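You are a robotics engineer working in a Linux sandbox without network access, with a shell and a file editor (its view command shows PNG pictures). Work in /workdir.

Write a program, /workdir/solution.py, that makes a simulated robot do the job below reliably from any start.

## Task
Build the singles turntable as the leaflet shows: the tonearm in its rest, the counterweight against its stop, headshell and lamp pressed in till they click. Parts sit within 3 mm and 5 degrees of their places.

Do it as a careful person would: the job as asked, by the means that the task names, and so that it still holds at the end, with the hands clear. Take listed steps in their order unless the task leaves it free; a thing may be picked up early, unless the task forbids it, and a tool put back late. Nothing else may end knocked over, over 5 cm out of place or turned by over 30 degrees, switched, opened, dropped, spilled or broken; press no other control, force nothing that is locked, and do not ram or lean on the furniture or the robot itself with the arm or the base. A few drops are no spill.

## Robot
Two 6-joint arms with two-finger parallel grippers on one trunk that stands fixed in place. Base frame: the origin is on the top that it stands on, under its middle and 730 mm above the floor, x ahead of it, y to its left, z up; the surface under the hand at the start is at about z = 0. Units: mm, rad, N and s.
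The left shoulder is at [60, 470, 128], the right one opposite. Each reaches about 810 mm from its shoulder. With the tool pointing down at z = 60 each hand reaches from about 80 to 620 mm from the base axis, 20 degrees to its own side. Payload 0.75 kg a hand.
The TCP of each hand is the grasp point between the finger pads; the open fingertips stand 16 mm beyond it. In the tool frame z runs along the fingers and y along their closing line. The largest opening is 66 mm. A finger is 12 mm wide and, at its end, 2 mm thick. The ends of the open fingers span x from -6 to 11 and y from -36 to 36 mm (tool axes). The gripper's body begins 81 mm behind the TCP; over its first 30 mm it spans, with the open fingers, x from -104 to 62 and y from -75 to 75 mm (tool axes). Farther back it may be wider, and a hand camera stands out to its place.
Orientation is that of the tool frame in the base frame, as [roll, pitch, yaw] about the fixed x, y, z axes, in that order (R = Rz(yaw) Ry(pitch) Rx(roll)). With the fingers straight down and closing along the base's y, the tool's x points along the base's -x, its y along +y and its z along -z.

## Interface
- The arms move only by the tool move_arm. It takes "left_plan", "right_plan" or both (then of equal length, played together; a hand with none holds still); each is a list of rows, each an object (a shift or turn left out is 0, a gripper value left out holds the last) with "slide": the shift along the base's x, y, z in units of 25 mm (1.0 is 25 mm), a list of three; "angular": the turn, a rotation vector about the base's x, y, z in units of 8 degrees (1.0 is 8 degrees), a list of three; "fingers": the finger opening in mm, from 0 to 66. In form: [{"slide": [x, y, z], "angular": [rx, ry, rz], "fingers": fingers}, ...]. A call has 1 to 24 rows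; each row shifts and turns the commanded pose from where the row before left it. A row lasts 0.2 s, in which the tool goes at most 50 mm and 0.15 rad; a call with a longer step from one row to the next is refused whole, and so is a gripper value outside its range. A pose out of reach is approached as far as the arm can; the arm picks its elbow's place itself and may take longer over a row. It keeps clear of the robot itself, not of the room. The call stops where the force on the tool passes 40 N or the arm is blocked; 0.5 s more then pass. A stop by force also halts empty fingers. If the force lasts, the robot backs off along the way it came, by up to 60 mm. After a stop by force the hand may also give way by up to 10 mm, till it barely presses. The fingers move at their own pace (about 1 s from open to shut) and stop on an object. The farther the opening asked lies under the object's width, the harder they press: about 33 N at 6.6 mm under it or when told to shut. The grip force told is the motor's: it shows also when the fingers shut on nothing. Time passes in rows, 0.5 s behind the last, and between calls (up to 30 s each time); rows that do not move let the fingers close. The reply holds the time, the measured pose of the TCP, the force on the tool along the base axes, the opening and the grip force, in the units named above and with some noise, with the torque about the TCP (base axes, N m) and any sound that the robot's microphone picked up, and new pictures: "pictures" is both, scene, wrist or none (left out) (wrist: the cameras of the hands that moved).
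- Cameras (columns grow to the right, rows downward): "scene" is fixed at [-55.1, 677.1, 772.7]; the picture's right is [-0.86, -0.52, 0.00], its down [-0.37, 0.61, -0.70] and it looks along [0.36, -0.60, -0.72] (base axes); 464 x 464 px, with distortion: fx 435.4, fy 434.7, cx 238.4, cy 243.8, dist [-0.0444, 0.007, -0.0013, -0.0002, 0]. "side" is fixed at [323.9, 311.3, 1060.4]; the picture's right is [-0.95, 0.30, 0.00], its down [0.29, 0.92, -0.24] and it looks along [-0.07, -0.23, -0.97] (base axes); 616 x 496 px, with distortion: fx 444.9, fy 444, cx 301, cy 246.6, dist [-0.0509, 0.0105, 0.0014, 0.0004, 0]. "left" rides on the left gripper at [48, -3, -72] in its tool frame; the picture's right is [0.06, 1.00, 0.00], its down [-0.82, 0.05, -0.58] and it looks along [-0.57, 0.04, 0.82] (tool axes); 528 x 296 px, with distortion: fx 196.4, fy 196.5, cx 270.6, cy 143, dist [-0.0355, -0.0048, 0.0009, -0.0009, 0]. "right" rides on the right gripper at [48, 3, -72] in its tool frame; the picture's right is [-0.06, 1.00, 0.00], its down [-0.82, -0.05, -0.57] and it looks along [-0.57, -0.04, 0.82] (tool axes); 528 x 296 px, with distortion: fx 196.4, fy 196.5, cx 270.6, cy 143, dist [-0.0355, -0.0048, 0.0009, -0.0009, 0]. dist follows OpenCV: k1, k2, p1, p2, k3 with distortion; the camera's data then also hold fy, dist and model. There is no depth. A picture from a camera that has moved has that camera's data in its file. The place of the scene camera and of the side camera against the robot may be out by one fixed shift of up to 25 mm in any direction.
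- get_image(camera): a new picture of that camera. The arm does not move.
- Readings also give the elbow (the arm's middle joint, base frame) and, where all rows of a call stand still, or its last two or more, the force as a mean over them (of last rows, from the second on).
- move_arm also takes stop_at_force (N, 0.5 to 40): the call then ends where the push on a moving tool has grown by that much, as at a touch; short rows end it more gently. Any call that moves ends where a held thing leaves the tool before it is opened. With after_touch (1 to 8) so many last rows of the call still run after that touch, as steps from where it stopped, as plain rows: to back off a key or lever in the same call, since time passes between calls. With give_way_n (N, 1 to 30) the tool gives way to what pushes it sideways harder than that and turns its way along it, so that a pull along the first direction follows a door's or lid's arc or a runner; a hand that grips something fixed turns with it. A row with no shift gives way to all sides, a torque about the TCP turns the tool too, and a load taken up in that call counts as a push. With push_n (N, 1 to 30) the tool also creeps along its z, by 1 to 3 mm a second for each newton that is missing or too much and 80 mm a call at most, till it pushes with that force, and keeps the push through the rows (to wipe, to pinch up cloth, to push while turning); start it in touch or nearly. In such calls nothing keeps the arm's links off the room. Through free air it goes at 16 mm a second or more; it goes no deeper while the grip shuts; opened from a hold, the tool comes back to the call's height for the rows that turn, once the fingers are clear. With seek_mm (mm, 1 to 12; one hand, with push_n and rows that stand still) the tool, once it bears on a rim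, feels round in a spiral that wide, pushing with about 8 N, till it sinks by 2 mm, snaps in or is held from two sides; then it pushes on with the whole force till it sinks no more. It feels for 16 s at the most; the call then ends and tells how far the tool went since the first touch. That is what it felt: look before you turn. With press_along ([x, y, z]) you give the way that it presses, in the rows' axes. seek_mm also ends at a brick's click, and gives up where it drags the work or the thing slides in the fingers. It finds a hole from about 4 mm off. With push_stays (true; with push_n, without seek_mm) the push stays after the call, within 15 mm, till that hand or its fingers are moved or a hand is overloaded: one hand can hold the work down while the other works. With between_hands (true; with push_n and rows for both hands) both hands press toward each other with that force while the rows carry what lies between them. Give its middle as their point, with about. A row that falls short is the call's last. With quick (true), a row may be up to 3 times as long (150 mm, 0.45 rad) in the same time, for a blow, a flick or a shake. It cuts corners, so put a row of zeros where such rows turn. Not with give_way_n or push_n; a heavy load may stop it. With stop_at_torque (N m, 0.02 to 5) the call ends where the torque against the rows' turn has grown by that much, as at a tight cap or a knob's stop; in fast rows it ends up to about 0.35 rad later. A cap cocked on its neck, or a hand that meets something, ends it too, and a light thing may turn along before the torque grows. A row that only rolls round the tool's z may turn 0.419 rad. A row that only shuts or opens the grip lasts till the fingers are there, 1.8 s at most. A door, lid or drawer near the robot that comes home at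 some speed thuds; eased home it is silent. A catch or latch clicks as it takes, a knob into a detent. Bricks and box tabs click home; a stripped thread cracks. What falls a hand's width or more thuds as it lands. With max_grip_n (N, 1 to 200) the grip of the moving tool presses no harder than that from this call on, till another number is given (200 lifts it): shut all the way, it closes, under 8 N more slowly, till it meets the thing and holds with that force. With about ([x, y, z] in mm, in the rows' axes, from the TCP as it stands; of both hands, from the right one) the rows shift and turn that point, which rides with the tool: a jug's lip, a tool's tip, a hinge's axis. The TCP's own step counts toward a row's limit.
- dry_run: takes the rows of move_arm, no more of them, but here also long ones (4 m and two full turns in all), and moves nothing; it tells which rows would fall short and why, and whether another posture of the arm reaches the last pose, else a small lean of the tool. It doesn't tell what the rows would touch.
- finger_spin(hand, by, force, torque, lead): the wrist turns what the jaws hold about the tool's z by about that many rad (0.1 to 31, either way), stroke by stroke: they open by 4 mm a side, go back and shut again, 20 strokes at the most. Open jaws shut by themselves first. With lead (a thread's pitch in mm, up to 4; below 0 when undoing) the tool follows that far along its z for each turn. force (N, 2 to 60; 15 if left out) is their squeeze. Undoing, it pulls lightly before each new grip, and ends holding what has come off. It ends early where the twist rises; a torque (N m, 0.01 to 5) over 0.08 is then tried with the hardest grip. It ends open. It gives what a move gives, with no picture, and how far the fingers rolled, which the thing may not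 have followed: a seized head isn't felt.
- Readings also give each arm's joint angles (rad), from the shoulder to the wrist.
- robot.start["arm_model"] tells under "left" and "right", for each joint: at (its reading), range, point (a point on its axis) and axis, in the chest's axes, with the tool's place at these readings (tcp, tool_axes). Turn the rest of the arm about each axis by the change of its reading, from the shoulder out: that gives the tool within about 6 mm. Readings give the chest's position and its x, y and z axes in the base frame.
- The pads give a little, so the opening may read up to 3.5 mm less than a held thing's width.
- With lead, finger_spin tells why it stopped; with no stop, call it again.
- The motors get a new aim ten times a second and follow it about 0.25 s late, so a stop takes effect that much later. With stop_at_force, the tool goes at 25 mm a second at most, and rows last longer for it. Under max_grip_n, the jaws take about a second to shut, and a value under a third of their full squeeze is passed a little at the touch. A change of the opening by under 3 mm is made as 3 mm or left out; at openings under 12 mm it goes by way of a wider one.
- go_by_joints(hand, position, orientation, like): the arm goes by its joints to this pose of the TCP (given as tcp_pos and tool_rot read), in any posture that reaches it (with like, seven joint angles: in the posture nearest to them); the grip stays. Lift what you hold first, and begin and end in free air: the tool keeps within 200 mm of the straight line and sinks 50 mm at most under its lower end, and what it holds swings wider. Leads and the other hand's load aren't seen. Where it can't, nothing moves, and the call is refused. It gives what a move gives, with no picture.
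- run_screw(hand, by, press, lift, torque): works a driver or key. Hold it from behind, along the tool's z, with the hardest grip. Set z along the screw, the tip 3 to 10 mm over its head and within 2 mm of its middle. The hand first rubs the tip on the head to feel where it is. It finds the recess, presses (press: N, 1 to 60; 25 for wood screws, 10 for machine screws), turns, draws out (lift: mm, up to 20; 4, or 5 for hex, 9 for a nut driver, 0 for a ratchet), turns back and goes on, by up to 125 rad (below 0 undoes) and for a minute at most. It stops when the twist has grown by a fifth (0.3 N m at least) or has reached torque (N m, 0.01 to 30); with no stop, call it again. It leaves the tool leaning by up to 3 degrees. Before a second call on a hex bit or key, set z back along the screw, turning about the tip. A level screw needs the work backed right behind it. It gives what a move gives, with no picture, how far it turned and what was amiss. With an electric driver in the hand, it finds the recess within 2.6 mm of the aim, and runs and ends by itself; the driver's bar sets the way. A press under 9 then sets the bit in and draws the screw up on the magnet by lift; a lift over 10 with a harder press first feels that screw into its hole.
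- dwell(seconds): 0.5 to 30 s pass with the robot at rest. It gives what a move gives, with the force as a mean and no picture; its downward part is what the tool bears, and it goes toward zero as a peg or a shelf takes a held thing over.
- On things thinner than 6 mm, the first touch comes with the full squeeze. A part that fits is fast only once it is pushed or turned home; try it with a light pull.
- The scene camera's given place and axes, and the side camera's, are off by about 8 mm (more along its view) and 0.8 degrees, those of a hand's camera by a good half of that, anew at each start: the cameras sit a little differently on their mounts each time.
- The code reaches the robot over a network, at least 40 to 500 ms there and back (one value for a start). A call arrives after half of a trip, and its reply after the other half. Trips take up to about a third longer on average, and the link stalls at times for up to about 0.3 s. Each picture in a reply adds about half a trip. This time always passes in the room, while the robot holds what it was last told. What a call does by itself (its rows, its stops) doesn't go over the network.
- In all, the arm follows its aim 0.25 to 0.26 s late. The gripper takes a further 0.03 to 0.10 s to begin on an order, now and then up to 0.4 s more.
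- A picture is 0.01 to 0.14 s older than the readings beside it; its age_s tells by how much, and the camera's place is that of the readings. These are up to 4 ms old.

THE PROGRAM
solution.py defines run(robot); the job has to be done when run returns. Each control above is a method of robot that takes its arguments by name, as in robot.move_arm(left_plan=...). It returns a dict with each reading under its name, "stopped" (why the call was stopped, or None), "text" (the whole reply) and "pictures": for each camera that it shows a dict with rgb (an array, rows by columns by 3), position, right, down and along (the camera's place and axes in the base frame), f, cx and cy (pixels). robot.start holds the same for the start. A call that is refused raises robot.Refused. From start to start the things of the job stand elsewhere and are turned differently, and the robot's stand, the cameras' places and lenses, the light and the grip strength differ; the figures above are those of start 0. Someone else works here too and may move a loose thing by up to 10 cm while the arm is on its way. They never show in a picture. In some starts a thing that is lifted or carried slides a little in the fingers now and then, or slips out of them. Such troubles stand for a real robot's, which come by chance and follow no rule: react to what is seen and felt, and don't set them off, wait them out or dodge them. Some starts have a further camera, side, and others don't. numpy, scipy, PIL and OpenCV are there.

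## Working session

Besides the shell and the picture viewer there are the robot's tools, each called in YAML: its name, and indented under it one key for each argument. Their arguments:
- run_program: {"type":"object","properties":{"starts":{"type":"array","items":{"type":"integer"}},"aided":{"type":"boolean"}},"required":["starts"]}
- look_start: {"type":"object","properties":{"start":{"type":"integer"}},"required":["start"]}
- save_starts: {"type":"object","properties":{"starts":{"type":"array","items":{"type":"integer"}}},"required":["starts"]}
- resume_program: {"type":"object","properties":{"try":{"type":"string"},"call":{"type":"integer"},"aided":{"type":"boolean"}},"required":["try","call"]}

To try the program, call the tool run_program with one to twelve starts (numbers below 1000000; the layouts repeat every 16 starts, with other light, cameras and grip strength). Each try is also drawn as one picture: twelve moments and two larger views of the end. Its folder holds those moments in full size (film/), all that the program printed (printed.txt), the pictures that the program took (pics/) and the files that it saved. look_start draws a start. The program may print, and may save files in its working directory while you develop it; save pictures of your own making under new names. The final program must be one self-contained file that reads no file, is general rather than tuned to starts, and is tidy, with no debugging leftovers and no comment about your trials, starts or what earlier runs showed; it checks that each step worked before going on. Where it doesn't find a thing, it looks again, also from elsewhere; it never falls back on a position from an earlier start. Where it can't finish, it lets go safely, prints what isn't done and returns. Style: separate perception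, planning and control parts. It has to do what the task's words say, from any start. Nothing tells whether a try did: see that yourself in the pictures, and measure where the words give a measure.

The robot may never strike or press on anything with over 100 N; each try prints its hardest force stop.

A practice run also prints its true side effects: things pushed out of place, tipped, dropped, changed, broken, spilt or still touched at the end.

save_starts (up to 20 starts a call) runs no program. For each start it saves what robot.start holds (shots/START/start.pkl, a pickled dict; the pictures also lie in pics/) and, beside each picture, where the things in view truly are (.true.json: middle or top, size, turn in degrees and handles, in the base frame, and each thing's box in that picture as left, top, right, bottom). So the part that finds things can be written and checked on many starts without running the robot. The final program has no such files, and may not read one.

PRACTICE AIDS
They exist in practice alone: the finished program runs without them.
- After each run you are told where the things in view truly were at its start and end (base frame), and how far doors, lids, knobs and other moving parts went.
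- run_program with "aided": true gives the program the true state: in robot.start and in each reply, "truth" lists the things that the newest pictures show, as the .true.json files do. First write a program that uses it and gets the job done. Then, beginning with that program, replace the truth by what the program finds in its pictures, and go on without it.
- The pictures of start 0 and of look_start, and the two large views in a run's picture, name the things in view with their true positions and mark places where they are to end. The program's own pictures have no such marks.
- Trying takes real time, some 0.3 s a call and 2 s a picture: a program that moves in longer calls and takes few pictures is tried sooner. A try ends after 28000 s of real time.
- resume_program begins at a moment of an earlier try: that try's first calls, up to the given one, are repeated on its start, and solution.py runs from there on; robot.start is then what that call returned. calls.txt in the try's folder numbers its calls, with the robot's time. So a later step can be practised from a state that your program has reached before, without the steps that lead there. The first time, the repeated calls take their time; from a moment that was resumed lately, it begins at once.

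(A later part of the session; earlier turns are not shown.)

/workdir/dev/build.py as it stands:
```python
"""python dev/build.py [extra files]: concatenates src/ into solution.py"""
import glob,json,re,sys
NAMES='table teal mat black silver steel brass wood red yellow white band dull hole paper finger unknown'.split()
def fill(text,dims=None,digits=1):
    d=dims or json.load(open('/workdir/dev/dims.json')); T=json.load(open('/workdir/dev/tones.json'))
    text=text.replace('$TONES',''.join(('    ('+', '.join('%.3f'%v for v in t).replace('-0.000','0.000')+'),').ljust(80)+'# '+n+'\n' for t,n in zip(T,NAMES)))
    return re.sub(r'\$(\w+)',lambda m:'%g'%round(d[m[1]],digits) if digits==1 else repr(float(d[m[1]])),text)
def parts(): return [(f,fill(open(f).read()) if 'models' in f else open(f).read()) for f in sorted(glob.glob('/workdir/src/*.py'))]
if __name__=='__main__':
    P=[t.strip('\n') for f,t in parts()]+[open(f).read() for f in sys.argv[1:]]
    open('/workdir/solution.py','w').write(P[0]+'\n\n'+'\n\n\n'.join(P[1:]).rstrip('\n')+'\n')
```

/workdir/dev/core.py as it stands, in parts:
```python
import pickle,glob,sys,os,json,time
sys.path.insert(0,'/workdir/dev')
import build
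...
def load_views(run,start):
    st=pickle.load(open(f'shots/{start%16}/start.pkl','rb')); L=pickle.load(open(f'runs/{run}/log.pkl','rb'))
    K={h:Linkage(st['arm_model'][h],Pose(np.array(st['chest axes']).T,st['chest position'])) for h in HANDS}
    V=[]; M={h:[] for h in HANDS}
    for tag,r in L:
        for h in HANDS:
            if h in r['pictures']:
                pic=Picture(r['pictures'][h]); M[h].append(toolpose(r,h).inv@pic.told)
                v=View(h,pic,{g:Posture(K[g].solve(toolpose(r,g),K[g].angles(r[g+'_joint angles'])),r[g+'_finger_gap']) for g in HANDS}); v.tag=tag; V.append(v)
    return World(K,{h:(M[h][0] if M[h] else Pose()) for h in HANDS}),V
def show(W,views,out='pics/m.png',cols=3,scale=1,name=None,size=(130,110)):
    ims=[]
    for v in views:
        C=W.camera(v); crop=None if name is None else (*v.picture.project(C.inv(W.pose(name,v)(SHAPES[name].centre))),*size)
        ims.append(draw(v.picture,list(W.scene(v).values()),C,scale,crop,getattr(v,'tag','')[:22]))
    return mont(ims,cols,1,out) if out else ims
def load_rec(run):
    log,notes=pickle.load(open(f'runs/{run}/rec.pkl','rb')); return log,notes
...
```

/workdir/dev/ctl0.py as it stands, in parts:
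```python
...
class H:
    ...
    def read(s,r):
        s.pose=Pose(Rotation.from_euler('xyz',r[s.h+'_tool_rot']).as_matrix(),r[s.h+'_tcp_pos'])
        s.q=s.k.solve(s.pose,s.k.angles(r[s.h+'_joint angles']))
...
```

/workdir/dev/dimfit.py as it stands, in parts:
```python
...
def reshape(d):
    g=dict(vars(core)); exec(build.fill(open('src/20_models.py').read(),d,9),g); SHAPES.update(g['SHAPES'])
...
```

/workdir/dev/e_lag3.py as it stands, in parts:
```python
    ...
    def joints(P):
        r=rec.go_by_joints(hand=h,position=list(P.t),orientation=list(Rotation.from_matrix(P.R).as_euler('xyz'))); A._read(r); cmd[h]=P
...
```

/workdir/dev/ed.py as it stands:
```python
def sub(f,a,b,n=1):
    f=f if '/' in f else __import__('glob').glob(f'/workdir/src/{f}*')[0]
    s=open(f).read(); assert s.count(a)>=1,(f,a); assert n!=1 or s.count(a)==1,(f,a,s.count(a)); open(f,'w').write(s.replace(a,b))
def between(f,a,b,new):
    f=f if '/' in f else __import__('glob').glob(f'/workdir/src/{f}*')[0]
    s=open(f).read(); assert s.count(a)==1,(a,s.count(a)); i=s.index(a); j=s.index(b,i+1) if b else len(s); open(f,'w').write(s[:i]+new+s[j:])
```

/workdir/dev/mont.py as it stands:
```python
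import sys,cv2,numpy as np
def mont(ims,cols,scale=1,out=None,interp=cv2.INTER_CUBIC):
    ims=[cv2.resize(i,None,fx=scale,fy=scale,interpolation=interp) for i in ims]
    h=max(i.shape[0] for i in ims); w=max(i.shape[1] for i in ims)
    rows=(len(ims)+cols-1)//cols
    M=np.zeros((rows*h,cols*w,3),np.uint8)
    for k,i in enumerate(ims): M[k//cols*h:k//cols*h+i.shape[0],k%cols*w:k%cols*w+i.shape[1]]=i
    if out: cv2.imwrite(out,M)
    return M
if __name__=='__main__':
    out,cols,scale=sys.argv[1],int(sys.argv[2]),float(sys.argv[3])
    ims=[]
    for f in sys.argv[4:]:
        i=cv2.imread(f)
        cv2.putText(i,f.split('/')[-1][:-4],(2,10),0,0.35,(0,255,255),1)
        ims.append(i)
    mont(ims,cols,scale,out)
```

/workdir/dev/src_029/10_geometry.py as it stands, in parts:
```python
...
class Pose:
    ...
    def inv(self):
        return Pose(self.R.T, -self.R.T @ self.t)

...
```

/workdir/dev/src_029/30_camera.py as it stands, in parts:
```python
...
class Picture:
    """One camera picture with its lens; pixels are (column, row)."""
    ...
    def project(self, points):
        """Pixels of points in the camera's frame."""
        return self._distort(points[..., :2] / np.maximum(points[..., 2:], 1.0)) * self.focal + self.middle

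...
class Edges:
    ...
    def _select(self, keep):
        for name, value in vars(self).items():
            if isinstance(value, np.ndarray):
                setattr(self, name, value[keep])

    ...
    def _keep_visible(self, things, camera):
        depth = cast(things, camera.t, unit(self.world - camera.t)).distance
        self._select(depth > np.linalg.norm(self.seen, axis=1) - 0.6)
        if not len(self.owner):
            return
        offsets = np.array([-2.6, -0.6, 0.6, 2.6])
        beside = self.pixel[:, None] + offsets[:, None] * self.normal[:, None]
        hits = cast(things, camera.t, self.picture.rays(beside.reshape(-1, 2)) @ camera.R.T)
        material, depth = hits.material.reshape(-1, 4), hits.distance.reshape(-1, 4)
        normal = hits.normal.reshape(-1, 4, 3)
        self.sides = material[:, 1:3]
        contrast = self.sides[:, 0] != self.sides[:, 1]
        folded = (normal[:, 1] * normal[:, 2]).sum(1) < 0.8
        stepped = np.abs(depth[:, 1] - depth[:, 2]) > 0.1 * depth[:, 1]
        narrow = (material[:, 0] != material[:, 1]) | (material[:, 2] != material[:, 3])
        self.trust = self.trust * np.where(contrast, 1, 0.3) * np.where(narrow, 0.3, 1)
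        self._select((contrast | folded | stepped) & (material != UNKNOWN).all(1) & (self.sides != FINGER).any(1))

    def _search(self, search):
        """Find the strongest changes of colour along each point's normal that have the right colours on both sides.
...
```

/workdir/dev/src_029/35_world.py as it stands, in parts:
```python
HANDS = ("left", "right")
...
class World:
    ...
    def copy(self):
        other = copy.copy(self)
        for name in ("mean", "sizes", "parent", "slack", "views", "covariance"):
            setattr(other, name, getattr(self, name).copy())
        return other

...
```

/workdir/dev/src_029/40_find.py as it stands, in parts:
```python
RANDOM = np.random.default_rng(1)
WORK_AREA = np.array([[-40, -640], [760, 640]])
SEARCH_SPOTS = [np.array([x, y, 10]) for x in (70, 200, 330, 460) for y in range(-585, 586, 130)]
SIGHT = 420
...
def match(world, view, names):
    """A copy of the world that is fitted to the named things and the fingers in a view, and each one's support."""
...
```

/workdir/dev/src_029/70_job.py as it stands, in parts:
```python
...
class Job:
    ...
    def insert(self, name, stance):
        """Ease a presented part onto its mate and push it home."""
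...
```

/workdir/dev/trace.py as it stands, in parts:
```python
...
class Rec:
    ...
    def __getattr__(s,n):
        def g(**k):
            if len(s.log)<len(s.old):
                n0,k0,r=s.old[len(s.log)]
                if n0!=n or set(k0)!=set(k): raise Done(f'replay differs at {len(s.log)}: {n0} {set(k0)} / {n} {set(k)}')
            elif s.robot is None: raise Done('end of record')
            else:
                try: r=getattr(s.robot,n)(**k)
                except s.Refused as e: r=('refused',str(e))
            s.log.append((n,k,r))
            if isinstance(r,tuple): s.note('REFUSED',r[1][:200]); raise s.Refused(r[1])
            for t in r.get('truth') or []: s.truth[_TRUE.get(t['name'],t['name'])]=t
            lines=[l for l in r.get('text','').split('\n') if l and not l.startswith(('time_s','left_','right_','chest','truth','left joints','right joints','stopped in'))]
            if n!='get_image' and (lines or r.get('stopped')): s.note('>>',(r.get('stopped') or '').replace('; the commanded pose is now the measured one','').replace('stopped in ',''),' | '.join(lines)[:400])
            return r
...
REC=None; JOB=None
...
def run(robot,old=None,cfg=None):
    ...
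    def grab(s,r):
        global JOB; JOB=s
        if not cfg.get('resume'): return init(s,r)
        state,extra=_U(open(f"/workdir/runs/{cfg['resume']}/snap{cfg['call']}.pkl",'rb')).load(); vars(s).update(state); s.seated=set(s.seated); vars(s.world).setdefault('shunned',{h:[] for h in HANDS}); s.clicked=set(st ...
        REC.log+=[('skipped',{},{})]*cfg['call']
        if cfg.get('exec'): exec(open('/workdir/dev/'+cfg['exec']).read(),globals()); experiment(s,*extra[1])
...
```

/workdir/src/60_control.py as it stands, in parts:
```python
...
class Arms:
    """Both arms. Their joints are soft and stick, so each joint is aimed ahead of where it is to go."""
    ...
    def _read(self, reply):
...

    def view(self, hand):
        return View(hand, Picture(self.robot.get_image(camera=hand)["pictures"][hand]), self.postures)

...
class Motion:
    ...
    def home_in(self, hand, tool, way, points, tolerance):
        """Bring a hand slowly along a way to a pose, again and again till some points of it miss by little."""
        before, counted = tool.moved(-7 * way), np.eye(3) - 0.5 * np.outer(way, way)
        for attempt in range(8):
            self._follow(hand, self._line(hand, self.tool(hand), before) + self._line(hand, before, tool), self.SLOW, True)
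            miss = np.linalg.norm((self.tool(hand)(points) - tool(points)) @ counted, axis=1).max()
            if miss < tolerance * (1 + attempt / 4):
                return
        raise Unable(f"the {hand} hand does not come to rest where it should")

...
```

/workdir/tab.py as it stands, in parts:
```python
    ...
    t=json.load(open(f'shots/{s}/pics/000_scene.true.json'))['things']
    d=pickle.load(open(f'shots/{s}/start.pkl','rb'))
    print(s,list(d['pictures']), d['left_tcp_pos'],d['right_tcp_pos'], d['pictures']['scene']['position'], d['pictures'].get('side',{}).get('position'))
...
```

```bash
cd /workdir && cat dev/tones.json | head -c 300; echo; python - <<'E'
import sys; sys.path.insert(0,'dev')
from ed import *
sub('30','''        self._select((contrast | folded | stepped) & (material != UNKNOWN).all(1) & (self.sides != FINGER).any(1))
''','''        self._select((contrast | folded | stepped) & (material != UNKNOWN).all(1) & (self.sides != FINGER).any(1))
        self.sides[(self.sides == TABLE) & (self.sides[:, ::-1] == FINGER)] = UNKNOWN
''')
E
export OMP_NUM_THREADS=1 OPENBLAS_NUM_THREADS=1; (python dev/c9.py 0 basin > /tmp/b0.txt & python dev/c9.py 1 basin > /tmp/b1.txt; wait); cat /tmp/b0.txt /tmp/b1.txt | grep BAD; cat /tmp/b?.txt | wc -l; cat /tmp/b?.txt | grep -o BAD | wc -l; cp /tmp/b0.txt /tmp/bu0.txt; cp /tmp/b1.txt /tmp/bu1.txt
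```

```text
[[4.704520069387747, -0.08215044764327885, -0.08509371530819927, 0.16644921731495263, 0.0014273378546697565, 0.01669117288929725, -0.0004618662226092702, 0.003954719873470012, 0.01736666947138326], [4.560276571856381, -0.6868297698651086, -0.39695096077431075, 0.38629787932536885, 0.0717042091702889
024_start115 r [ 0.7  0.7  0.7  0.6 12.4  0.7] BAD
120
1
```

```bash
cd /workdir && export OMP_NUM_THREADS=1 OPENBLAS_NUM_THREADS=1; (python dev/c9.py 0 full > /tmp/f0.txt & python dev/c9.py 1 full > /tmp/f1.txt; wait); cat /tmp/f0.txt /tmp/f1.txt | awk '{print}' | python -c "
import sys,re,numpy as np
L=sys.stdin.readlines(); E=[]; O=[]; S=[]
for l in L:
    b=re.findall(r'\[([^\]]*)\]',l); O.append(list(map(float,b[0].split()))); E.append(list(map(float,b[1].split()))); S.append([float(x.strip(\" '\")) for x in b[2].split(',')])
E=np.array(E); O=np.array(O); S=np.array(S); n=np.linalg.norm(E,axis=1)
print('err mean',E.mean(0).round(2),'sd',E.std(0).round(2),'share',S.mean(0),S.min(0))
print('offset sd',O.std(0).round(1),'max',np.linalg.norm(O,axis=1).max())
for i in np.argsort(-n)[:8]: print(L[i].rstrip())
for i in np.argsort(S.min(1))[:4]: print(L[i].rstrip())
"
```

```text
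err mean [-0.03 -0.03  0.16] sd [0.31 0.32 0.65] share [0.84558333 0.85066667] [0.82 0.82]
offset sd [3.9 2.6 5. ] max 14.804678314640949
024_start126 l true off [-1.48 -0.04 -7.29] err [ 0.06 -0.98  1.81] 2.1 ['0.85', '0.85'] 1.9s
023_start110 l true off [ 2.8   3.17 -3.07] err [-0.23 -1.02  1.76] 2.0 ['0.83', '0.84'] 1.8s
023_start98 r true off [-1.73  0.67 -0.36] err [-0.52  0.33  1.87] 2.0 ['0.85', '0.84'] 1.9s
028_start128 l true off [-6.96 -2.79  8.92] err [ 0.05  0.04 -1.65] 1.7 ['0.84', '0.85'] 1.9s
031_start1005 l true off [ 1.48 -4.26 -6.92] err [-0.99 -0.48 -1.13] 1.6 ['0.84', '0.84'] 2.0s
024_start114 r true off [ 0.81  0.41 -1.57] err [-0.44 -0.05  1.5 ] 1.6 ['0.86', '0.85'] 1.8s
029_start146 r true off [ 1.41  0.59 -6.46] err [-0.35  0.25  1.5 ] 1.6 ['0.86', '0.83'] 2.0s
022_start14 r true off [-2.03 -5.03  1.63] err [0.01 0.39 1.34] 1.4 ['0.84', '0.82'] 1.8s
029_start146 l true off [-3.14  0.87  4.73] err [-0.46  0.44  0.46] 0.8 ['0.82', '0.85'] 2.0s
028_start134 l true off [-2.93 -1.06 -3.08] err [0.32 0.06 0.46] 0.6 ['0.82', '0.86'] 2.0s
024_start113 l true off [ 6.73  1.67 -7.48] err [ 0.58  0.32 -0.71] 1.0 ['0.82', '0.85'] 1.8s
022_start14 r true off [-2.03 -5.03  1.63] err [0.01 0.39 1.34] 1.4 ['0.84', '0.82'] 1.8s
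```

```bash
cd /workdir && cat > dev/tb.py <<'E'
import sys; sys.path.insert(0,'/workdir/dev')
from core import *
ims=[]
for s in (0,2,3,5,7,9):
    st=pickle.load(open(f'shots/{s}/start.pkl','rb')); d=st['pictures'].get('side') or st['pictures']['scene']; p=Picture(d)
    xs=np.arange(900,-400,-3.0); ys=np.arange(800,-800,-3.0); G=np.dstack([np.repeat(xs[:,None],len(ys),1),np.repeat(ys[None],len(xs),0),np.zeros((len(xs),len(ys)))])
    px=p.project(p.told.inv(G.reshape(-1,3))).reshape(len(xs),len(ys),2).astype(np.float32)
    im=cv2.remap(np.asarray(d['rgb'],np.uint8)[:,:,::-1].copy(),px,None,cv2.INTER_LINEAR)
    for x in (-200,-100,0,760): cv2.line(im,(0,int((900-x)/3)),(len(ys),int((900-x)/3)),(0,255,255),1)
    for y in (-640,0,640): cv2.line(im,(int((800-y)/3),0),(int((800-y)/3),len(xs)),(0,255,255),1)
    ims.append(im)
mont(ims,3,1,'pics/m.png')
E
python dev/tb.py
```

```text
(no output)
```

View /workdir/pics/m.png

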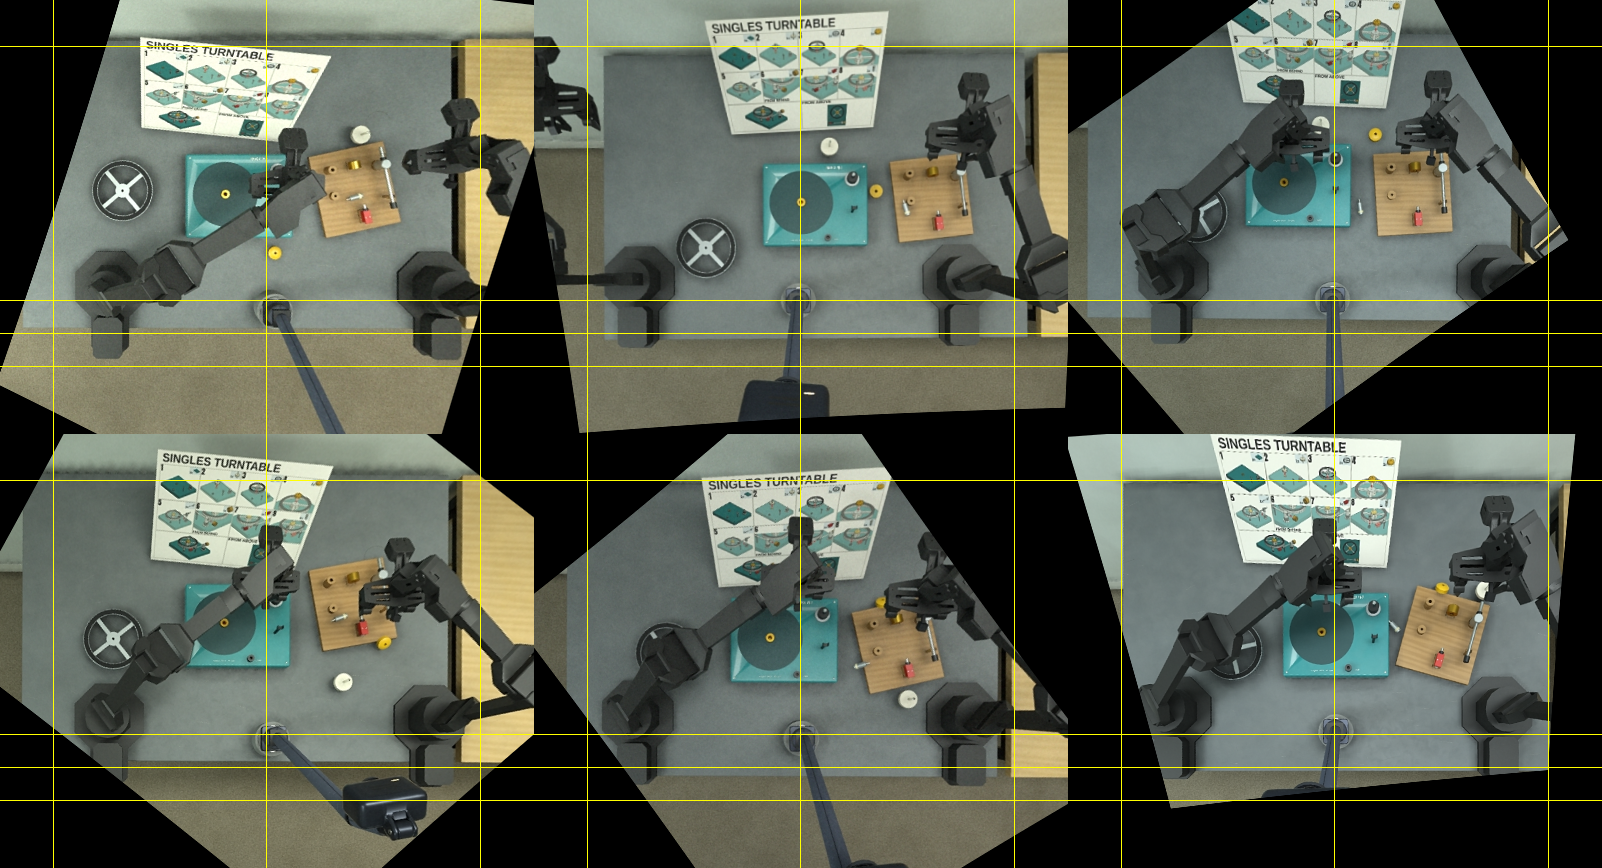

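```bash
cd /workdir && python - <<'E'
import sys; sys.path.insert(0,'dev')
from ed import *
sub('40','WORK_AREA = np.array([[-40, -640], [760, 640]])','WORK_AREA = np.array([[-120, -640], [760, 640]])')
sub('40','for x in (70, 200, 330, 460) for y','for x in (-50, 70, 200, 330, 460) for y')
sub('30','''        self.sides[(self.sides == TABLE) & (self.sides[:, ::-1] == FINGER)] = UNKNOWN
''','''        self.sides[(self.sides == TABLE) & (self.sides[:, ::-1] == FINGER)] = UNKNOWN     # anything may lie behind a finger
''')
E
sed -n 205,262p runs/030_start1005/calls.txt | tr '\n' ';'; ls runs/030_start1005/pics | grep png | tail -32 | tr '\n' ' '; ls runs/030_start1005/film
```

```text
205 506.4 s move_arm;206 506.8 s get_image;207 511.5 s move_arm;208 513.2 s move_arm;209 513.6 s get_image;210 519.4 s move_arm;211 519.8 s get_image;212 530.8 s move_arm;213 532.5 s move_arm;214 532.9 s get_image;215 535.4 s move_arm;216 535.7 s get_image;217 538.7 s move_arm;218 541.4 s move_arm;219 544.1 s move_arm;220 546.9 s move_arm;221 548.0 s move_arm;222 549.1 s go_by_joints;223 550.4 s move_arm;224 553.2 s move_arm;225 558.7 s move_arm;226 560.5 s move_arm;227 560.9 s get_image;228 566.0 s move_arm;229 566.4 s get_image;230 576.7 s move_arm;231 577.8 s move_arm;232 578.2 s get_image;233 583.2 s move_arm;234 583.6 s get_image;235 610.2 s move_arm;236 611.9 s move_arm;237 612.3 s get_image;238 614.7 s move_arm;239 615.1 s get_image;240 617.7 s move_arm;241 620.7 s move_arm;242 622.4 s move_arm;243 624.9 s move_arm;244 625.4 s get_image;245 632.2 s move_arm;246 637.2 s move_arm;247 637.6 s get_image;248 644.4 s move_arm;249 646.3 s move_arm;250 646.7 s get_image;251 652.9 s move_arm;252 654.8 s move_arm;253 656.5 s move_arm;254 656.9 s get_image;255 659.9 s move_arm;256 662.8 s move_arm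;257 665.9 s move_arm;258 667.0 s go_by_joints;259 667.5 s get_image;260 671.1 s move_arm;261 674.2 s move_arm;262 675.3 s go_by_joints;210_right.png 212_right.png 215_right.png 218_right.png 222_right.png 224_right.png 226_right.png 234_right.png 241_right.png 244_right.png 247_right.png 250_right.png 252_right.png 264_right.png 266_right.png 270_right.png 272_right.png 276_right.png 278_right.png 283_right.png 286_right.png 290_left.png 294_right.png 299_right.png 303_right.png 311_right.png 314_right.png 316_right.png 318_right.png 320_right.png 323_right.png 325_right.png 00_0s.png
01_32s.png
02_87s.png
03_127s.png
04_163s.png
05_209s.png
06_245s.png
07_313s.png
08_396s.png
09_490s.png
10_610s.png
11_729s.png
```

```bash
cd /workdir && cat > dev/p4.py <<'E'
# dev/p4.py run calls... : pictures of a run without a record
import sys,glob,cv2; sys.path.insert(0,'/workdir/dev')
from mont import mont
run=sys.argv[1]; calls=[int(l.split()[0]) for l in open(f'runs/{run}/calls.txt') if 'get_image' in l]
pics=[p for p in sorted(glob.glob(f'runs/{run}/pics/*.png'),key=lambda p:int(p.split('/')[-1].split('_')[0])) if int(p.split('/')[-1].split('_')[0])>0][-len(calls):]
M=dict(zip(calls,pics)); ims=[]
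for c in map(int,sys.argv[2:]):
    im=cv2.resize(cv2.imread(M[c]),None,fx=1.4,fy=1.4,interpolation=cv2.INTER_CUBIC); cv2.putText(im,f'{c} {M[c][-9:]}',(2,12),0,0.45,(0,255,255)); ims.append(im)
mont(ims,2,1,'pics/m.png')
E
python dev/p4.py 030_start1005 211 214 216 234 237 239
```

```text
(no output)
```

View /workdir/pics/m.png

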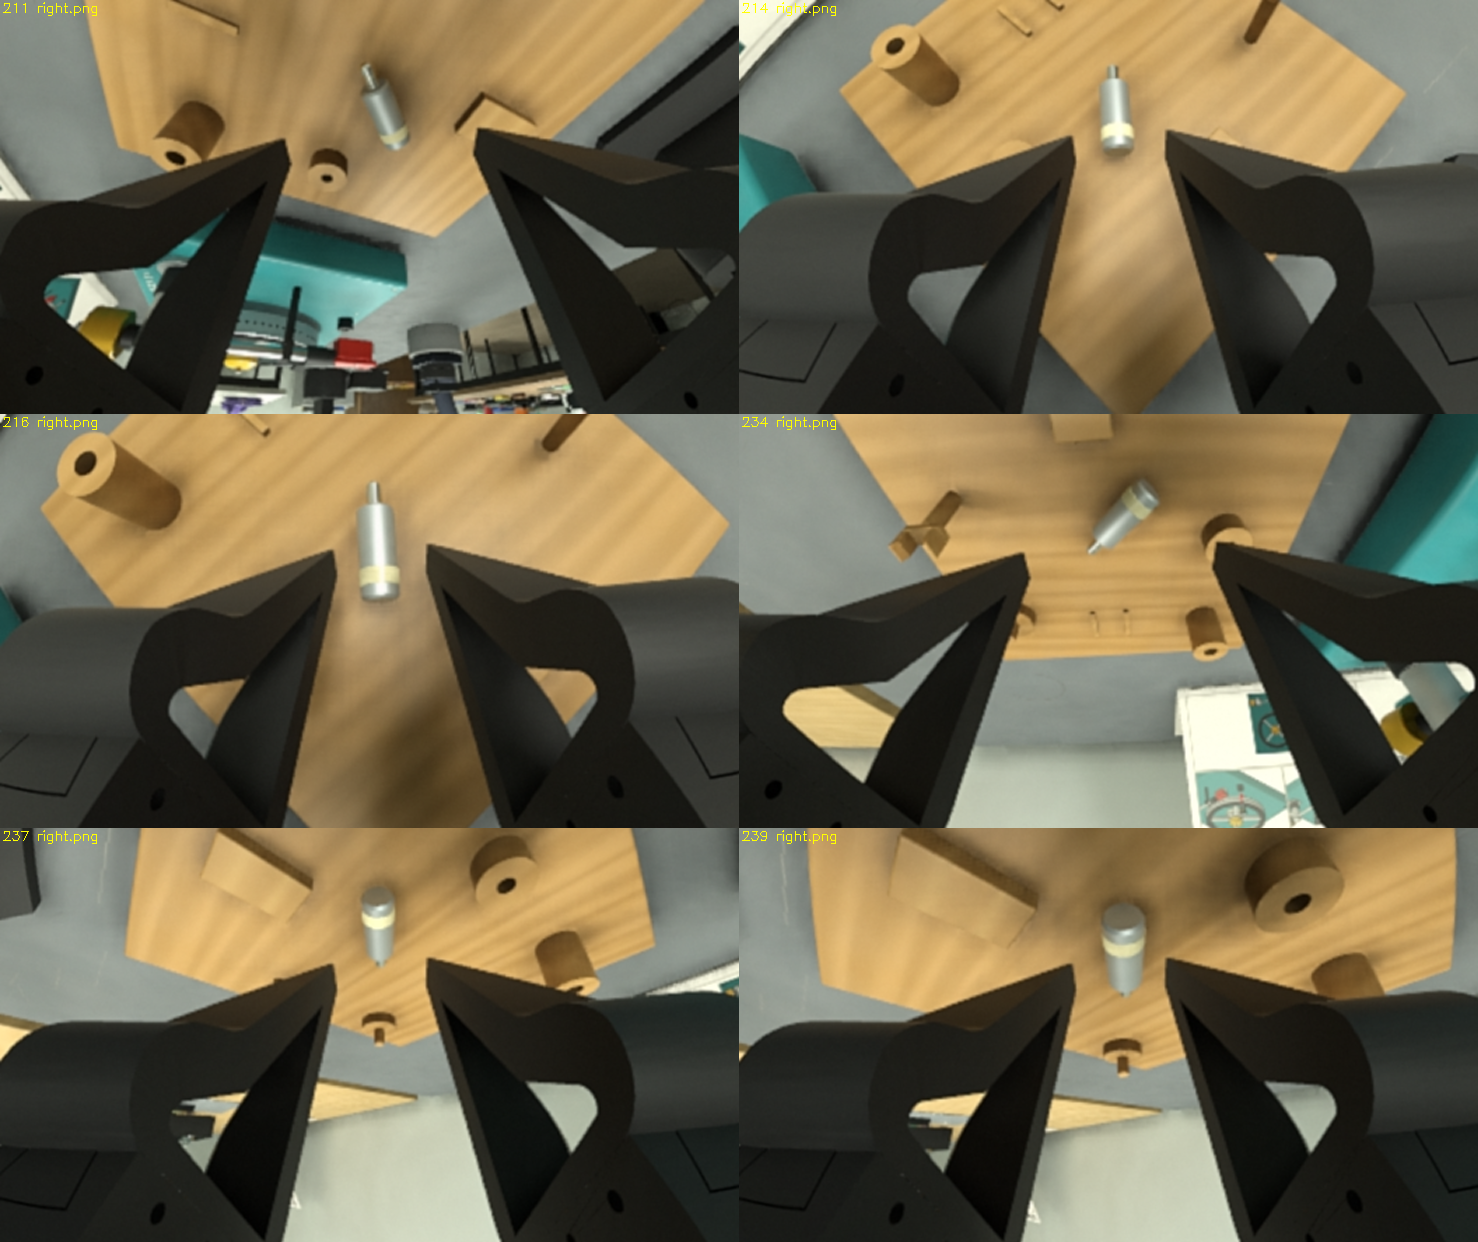

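```bash
cd /workdir && cat > dev/g1.py <<'E'
import sys,re; sys.path.insert(0,'/workdir/dev')
from core import *
rows=[]
for f in sorted(glob.glob('runs/0[23]*/rec.pkl')):
    run=f.split('/')[1]
    if run<'024' or run[:3] in('026','027') or run in('031_start1002','028_start133'): continue
    log,notes=load_rec(run); name=None
    for l in notes:
        m=re.match(r' *(\d+) +grasp (\w+)',l)
        if m: name=m[2]; c0=int(m[1])
        m=re.match(r' *(\d+) +=home_in (\w+) +([\d.]+)',l)
        if m and name:
            c=int(m[1]); h=m[2]; n=0
            while log[c-n][0]=='move_arm': n+=1
            rows.append((run,name,c,n,float(m[3]),log[c][2][h+'_ft_force'],log[c+1][2][h+'_ft_force'])); name=None
Fz=np.array([r[5][2] for r in rows]); N=np.array([r[3] for r in rows]); print(len(rows),np.percentile(Fz,[0,5,50,90,95,99,100]),np.bincount(N))
for r in sorted(rows,key=lambda r:-r[5][2])[:14]: print(r)
print()
for r in sorted(rows,key=lambda r:-r[3])[:8]: print(r)
E
export OMP_NUM_THREADS=1 OPENBLAS_NUM_THREADS=1; python dev/g1.py
```

```text
297 [-2.6  -1.12  3.8   5.1   6.24 12.11 13.4 ] [  0 194  73  23   5   2]
('028_start137', 'lamp', 295, 3, 2.74, [-0.7, -9.5, 13.4], [-2.0, -5.4, 8.1])
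('029_start145', 'lamp', 250, 1, 0.76, [0.4, -2.7, 12.3], [1.5, 2.8, 13.4])
('031_start1005', 'lamp', 216, 1, 0.34, [-4.3, 6.2, 12.3], [-1.1, 5.4, 11.7])
('024_start122', 'lamp', 341, 1, 0.71, [-1.0, 1.0, 12.1], [-2.3, 0.1, 7.8])
('029_start144', 'lamp', 243, 1, 0.89, [1.4, 0.3, 11.4], [1.0, 0.8, 16.0])
('028_start135', 'lamp', 302, 1, 1.15, [-2.2, 1.2, 10.3], [-3.4, 0.0, 10.7])
('029_start148', 'lamp', 317, 1, 1.14, [0.9, -1.1, 9.6], [1.2, -1.0, 8.9])
('029_start153', 'lamp', 344, 1, 1.06, [2.9, -3.4, 8.5], [-8.9, 12.4, 1.4])
('028_start140', 'lamp', 301, 2, 0.94, [-1.1, 0.9, 8.0], [-0.2, 1.1, 6.8])
('029_start147', 'lamp', 259, 2, 0.88, [1.3, -0.7, 7.3], [-1.2, -3.1, 3.1])
('029_start133', 'lamp', 267, 2, 1.55, [-1.0, 11.7, 6.8], [-2.7, 8.0, 4.3])
('028_start137', 'lamp', 320, 2, 1.64, [2.6, -1.3, 6.7], [-6.8, 7.3, 5.4])
('029_start145', 'adapter', 95, 1, 1.66, [1.6, -2.5, 6.7], [3.8, -2.2, 11.4])
('024_start124', 'lamp', 225, 2, 1.4, [-2.2, -2.5, 6.6], [-3.0, -2.9, 6.1])

('024_start119', 'hub', 40, 5, 10.76, [2.9, 0.6, 0.4], [3.0, 1.8, 7.2])
('028_start129', 'hub', 39, 5, 0.51, [0.3, 2.8, 2.6], [-1.4, 12.3, -0.4])
('024_start118', 'adapter', 101, 4, 0.91, [-6.0, -2.7, -0.1], [5.9, 2.6, 4.7])
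('024_start118', 'lamp', 311, 4, 1.23, [-2.3, 4.5, 0.5], [-0.9, 5.4, 0.3])
('028_start131', 'lamp', 258, 4, 1.34, [-0.4, -2.1, 6.4], [-0.7, -2.6, 5.7])
('028_start134', 'headshell', 279, 4, 0.45, [-1.7, 4.9, 0.6], [-3.1, 5.1, 0.2])
('029_start148', 'adapter', 196, 4, 0.88, [-1.2, 1.6, 4.2], [0.1, 0.9, 4.2])
('024_start112', 'tonearm', 184, 3, 0.85, [-5.8, -9.6, -0.5], [-5.0, -5.4, 3.5])
```

```bash
cd /workdir && cat > dev/g2.py <<'E'
import sys,re; sys.path.insert(0,'/workdir/dev')
from core import *
rows=[]
for f in sorted(glob.glob('runs/0[23]*/rec.pkl')):
    run=f.split('/')[1]
    if run<'024' or run[:3] in('026','027'): continue
    log,notes=load_rec(run); name=None
    for l in notes:
        m=re.match(r' *(\d+) +(grasp|present|insert|glide|poke) (\w+)',l)
        if m: name=m[2]+' '+m[3]
        m=re.match(r' *(\d+) +(=|UNABLE )home_in (\w+) +([\d.]+)?',l)
        if m and name:
            c=int(m[1]); h=m[3]; F=[]
            while log[c][0]=='move_arm' and h+'_plan' in log[c][1]: F.insert(0,log[c][2][h+'_ft_force'][2]); c-=1
            if F: rows.append((run,name,int(m[1]),m[4],F))
print(len(rows))
for r in sorted(rows,key=lambda r:-max(r[4]))[:46]: print(*r)
E
export OMP_NUM_THREADS=1 OPENBLAS_NUM_THREADS=1; python dev/g2.py
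```

```text
704
028_start133 grasp weight 278 None [14.4, 20.7, 19.6, 23.0, 26.4, 23.5, 31.8, 33.8]
028_start133 grasp weight 303 5.40 [17.1, 20.0, 22.7, 23.8, 25.5, 25.9, 29.1]
028_start133 grasp weight 250 4.65 [17.6, 18.8, 20.5, 25.6, 27.8, 29.0]
031_start1002 grasp adapter 117 None [12.3, 12.4, 15.4, 19.6, 20.7, 18.9, 24.7, 26.5]
031_start1002 grasp adapter 146 5.93 [7.0, 9.4, 17.0, 20.6, 19.3, 16.3, 18.3, 21.0]
024_start124 grasp lamp 225 1.40 [14.8, 6.6]
028_start133 grasp headshell 615 1.02 [14.4, 3.0, 3.9]
028_start137 grasp lamp 295 2.74 [5.8, 9.4, 13.4]
029_start145 grasp lamp 250 0.76 [12.3]
031_start1005 grasp lamp 216 0.34 [12.3]
024_start122 grasp lamp 341 0.71 [12.1]
031_start1002 grasp lamp 333 3.71 [5.9, 5.7, 6.7, 7.1, 8.4, 9.3, 8.1, 11.7]
031_start1002 grasp adapter 166 1.03 [11.5, 10.2]
029_start144 grasp lamp 243 0.89 [11.4]
031_start1002 grasp lamp 615 0.50 [11.3]
028_start135 grasp lamp 302 1.15 [10.3]
029_start148 grasp lamp 317 1.14 [9.6]
028_start133 grasp headshell 466 1.28 [8.2, 9.5]
029_start146 grasp adapter 107 0.65 [9.3, 3.6, 2.7]
029_start155 insert tonearm 146 0.94 [-0.8, 9.3, 2.2, 3.4, 6.6]
024_start118 present adapter 113 0.93 [9.0, 2.3, 1.1, 3.6, 2.7]
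029_start144 poke lamp 294 1.27 [2.9, 9.0, 3.5, 3.9]
028_start140 insert hub 73 1.59 [1.9, 8.5, 1.0, 2.3, 7.0, 0.3, 1.4, 3.4]
029_start153 grasp lamp 344 1.06 [8.5]
028_start133 grasp headshell 441 1.38 [3.7, 8.4]
031_start1002 grasp lamp 751 1.58 [3.2, 8.3, 5.3]
029_start147 grasp lamp 259 0.88 [8.2, 7.3]
028_start140 grasp lamp 301 0.94 [5.2, 8.0]
028_start140 insert hub 59 1.86 [0.7, -4.1, 4.5, 4.1, 5.8, 0.4, 2.0, 7.7]
028_start133 grasp headshell 566 0.94 [4.4, 7.6]
028_start131 grasp lamp 258 1.34 [6.8, 7.4, 2.7, 6.4]
031_start1002 grasp lamp 594 1.12 [7.1]
028_start135 grasp adapter 131 0.52 [6.9, -1.5]
029_start133 grasp lamp 267 1.55 [2.5, 6.8]
028_start137 grasp lamp 320 1.64 [5.3, 6.7]
028_start140 insert hub 63 1.00 [2.3, 6.7]
029_start145 grasp adapter 95 1.66 [6.7]
024_start122 present lamp 374 0.91 [3.1, 6.2, 3.5, 0.2, 2.9]
024_start125 grasp adapter 107 0.76 [5.6, 6.2]
028_start135 present tonearm 174 0.74 [2.3, 3.2, 6.2, 0.0]
024_start122 present tonearm 164 0.85 [3.1, 3.4, 6.0, 3.5, 2.1]
031_start1005 grasp adapter 100 0.63 [6.0, 4.9]
024_start118 present hub 47 0.75 [1.3, 5.8, 1.0, 2.5, 0.1]
029_start151 present hub 47 0.90 [1.6, 5.8, 1.7, 3.5]
029_start157 grasp adapter 209 0.94 [5.1, 5.6]
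031_start1005 grasp tonearm 127 0.87 [5.6]
```

```bash
cd /workdir && python - <<'E'
import sys; sys.path.insert(0,'dev')
from ed import *
sub('60','''            if miss < tolerance * (1 + attempt / 4):
                return
        raise''','''            bears = self.arms.bears(hand)
            if bears:
                self.arms.relax(hand)
            if miss < tolerance * (1 + attempt / 4):
                return
            if bears and attempt:
                break
        raise''')
sub('60','''    def view(self, hand):
''','''    def bears(self, hand):
        """Whether a hand is held up by more than the friction in its joints."""
        return self.reply[f"{hand}_ft_force"][2] > 10

    def view(self, hand):
''')
s=open('dev/trace.py').read()
s=s.replace('''        if not cfg.get('resume'): return init(s,r)
''','''        if cfg.get('fresh'):
            now=REC.start; REC.start=_pickle.load(open(f"/workdir/runs/{cfg['fresh']}/rec.pkl",'rb'))[0][0][2]; REC.log[0]=('start',{},REC.start)
            relax=Arms.relax; Arms.relax=lambda *a:None; init(s,r); Arms.relax=relax; s.arms._read(now)
            for h in HANDS: s.arms.relax(h)
            return
        if not cfg.get('resume'): return init(s,r)
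''')
s=s.replace("'left joints','right joints','stopped in'))]","'left joints','right joints','stopped in','force stops so far'))]")
open('dev/trace.py','w').write(s)
E
grep -m2 "stops so far" runs/031_start1002/notes.txt; sed -n 420,445p runs/030_start1002/calls.txt | tr '\n' ';'; python dev/p4.py 030_start1002 402 404 407 410 412 414
```

```text
 147    >> row 1 (left hand): the force on the tool passed its limit at 40 N (the readings are from after the stop) stops so far: 1, the hardest at 40 N
 148    >>  stops so far: 1, the hardest at 40 N
420 1131.0 s get_image;421 1140.1 s move_arm;422 1141.3 s move_arm;423 1146.4 s move_arm;424 1146.5 s get_image;425 1152.4 s move_arm;426 1152.5 s get_image;427 1157.7 s move_arm;428 1157.8 s get_image;429 1164.1 s move_arm;430 1168.3 s move_arm;431 1168.4 s get_image;432 1172.0 s move_arm;433 1172.1 s get_image;434 1180.1 s move_arm;435 1180.2 s get_image;436 1183.4 s move_arm;437 1183.5 s get_image;438 1190.0 s move_arm;439 1190.1 s get_image;440 1197.8 s move_arm;441 1202.0 s move_arm;442 1202.1 s get_image;443 1204.9 s move_arm;444 1205.0 s get_image;445 1209.6 s move_arm;
```

View /workdir/pics/m.png

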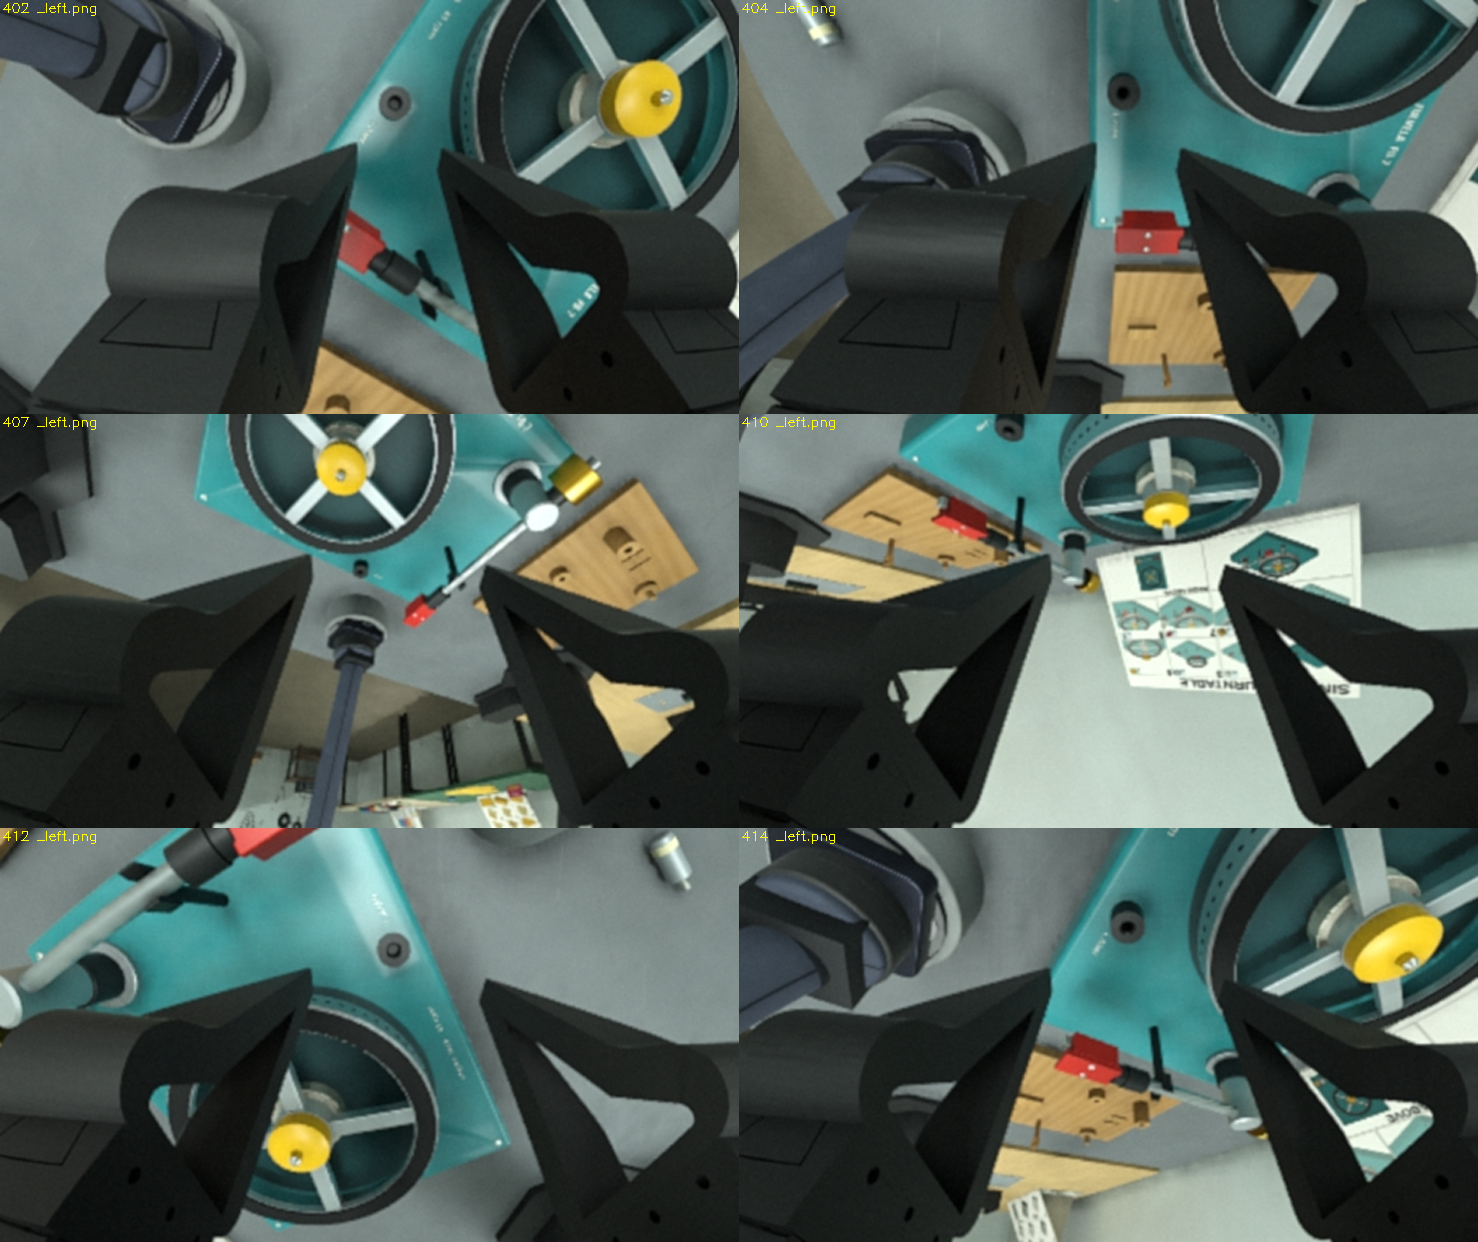

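```bash
cd /workdir && python - <<'E'
s=open('dev/trace.py').read()
s=s.replace("'force stops so far'))]","'force stops so far','stops so far'))]")
open('dev/trace.py','w').write(s)
E
python - <<'E'
import pickle
log,_=pickle.load(open('/workdir/runs/031_start1002/rec.pkl','rb'))
print(repr(log[151][2]['text'][-300:]))
E
echo '{"fresh":"031_start1002"}' > dev/cfg.json; python dev/build.py dev/trace.py
```

```text
"joint angles: [0.003, -0.435, 0.0, 1.948, -0.003, 1.614, 0.002]\nright_elbow: [-12.0, -470.1, 424.9]\nleft joints allow a turn about the tool's z of: [2.443, -3.491]\nchest position: [-0.1, -0.0, 128.0]\nchest axes: [[1.0, 0.0, 0.0], [0.0, 1.0, 0.0], [0.0, 0.0, 1.0]]\nstops so far: 1, the hardest at 40 N"
```

resume_program:
  try: "030_start1002"
  call: 406
  aided: true

```text
start 1002: the program ran to its end; ended at 4714 s after 1096 calls; force stops 0; side effects: none; picture: runs/032_start1002/film.png
truly, at the start (base frame, mm): spoked platter middle [330.0, 376.0, 12.0], turned 8.0 degrees; spindle hub middle [364.0, -175.0, 36.0], turned -68.0 degrees; tonearm middle [267.0, -314.0, 45.0], turned -90.0 degrees; centre adapter middle [69.0, -117.0, 8.0], turned -46.0 degrees; counterweight middle [319.0, -245.0, 32.0], turned -90.0 degrees; headshell middle [177.0, -244.0, 35.0], turned -90.0 degrees; stylus lamp middle [214.0, -169.0, 23.0], turned -11.0 degrees; turntable plinth middle [225.0, 100.0, 54.0], turned -90.0 degrees; turntable leaflet middle [557.0, 130.0, 133.0], turned -87.0 degrees; parts board middle [249.0, -239.0, 31.0], turned -90.0 degrees
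truly, at the end (base frame, mm): spoked platter middle [230.0, 140.0, 66.0], turned -60.0 degrees; spindle hub middle [230.0, 140.0, 61.0], turned -163.0 degrees; tonearm middle [256.0, -5.0, 91.0], turned -90.0 degrees; centre adapter middle [230.0, 140.0, 86.0], turned -151.0 degrees; counterweight middle [325.0, -5.0, 101.0], turned -90.0 degrees; headshell middle [152.0, -5.0, 97.0], turned -90.0 degrees; stylus lamp middle [-82.0, 104.0, 8.0], turned 18.0 degrees; parts board middle [251.0, -245.0, 31.0], turned -90.0 degrees; turntable plinth middle [224.0, 100.0, 54.0], turned -90.0 degrees
Trouble: the right arm has not got to where it was sent (it fell short).
Trouble: the right arm has not got to where it was sent (it fell short).
Trouble: the left arm has not got to where it was sent (it fell short).
Trouble: the tonearm is nowhere to be seen.
Trouble: the right arm has not got to where it was sent (it lagged far behind).
Trouble: the left hand does not come to rest where it should.
Trouble: the left hand does not come to rest where it should.
Trouble: the left hand does not come to rest where it should.
Trouble: the left hand does not come to rest where it should.
Trouble: no clear way for the arm.
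Trouble: no clear way for the arm.
Trouble: no clear way for the arm.
Trouble: no clear way for the arm.
Trouble: no clear way for the arm.
Trouble: no clear way for the arm.
Trouble: no clear way for the arm.
Not done: lamp.
```

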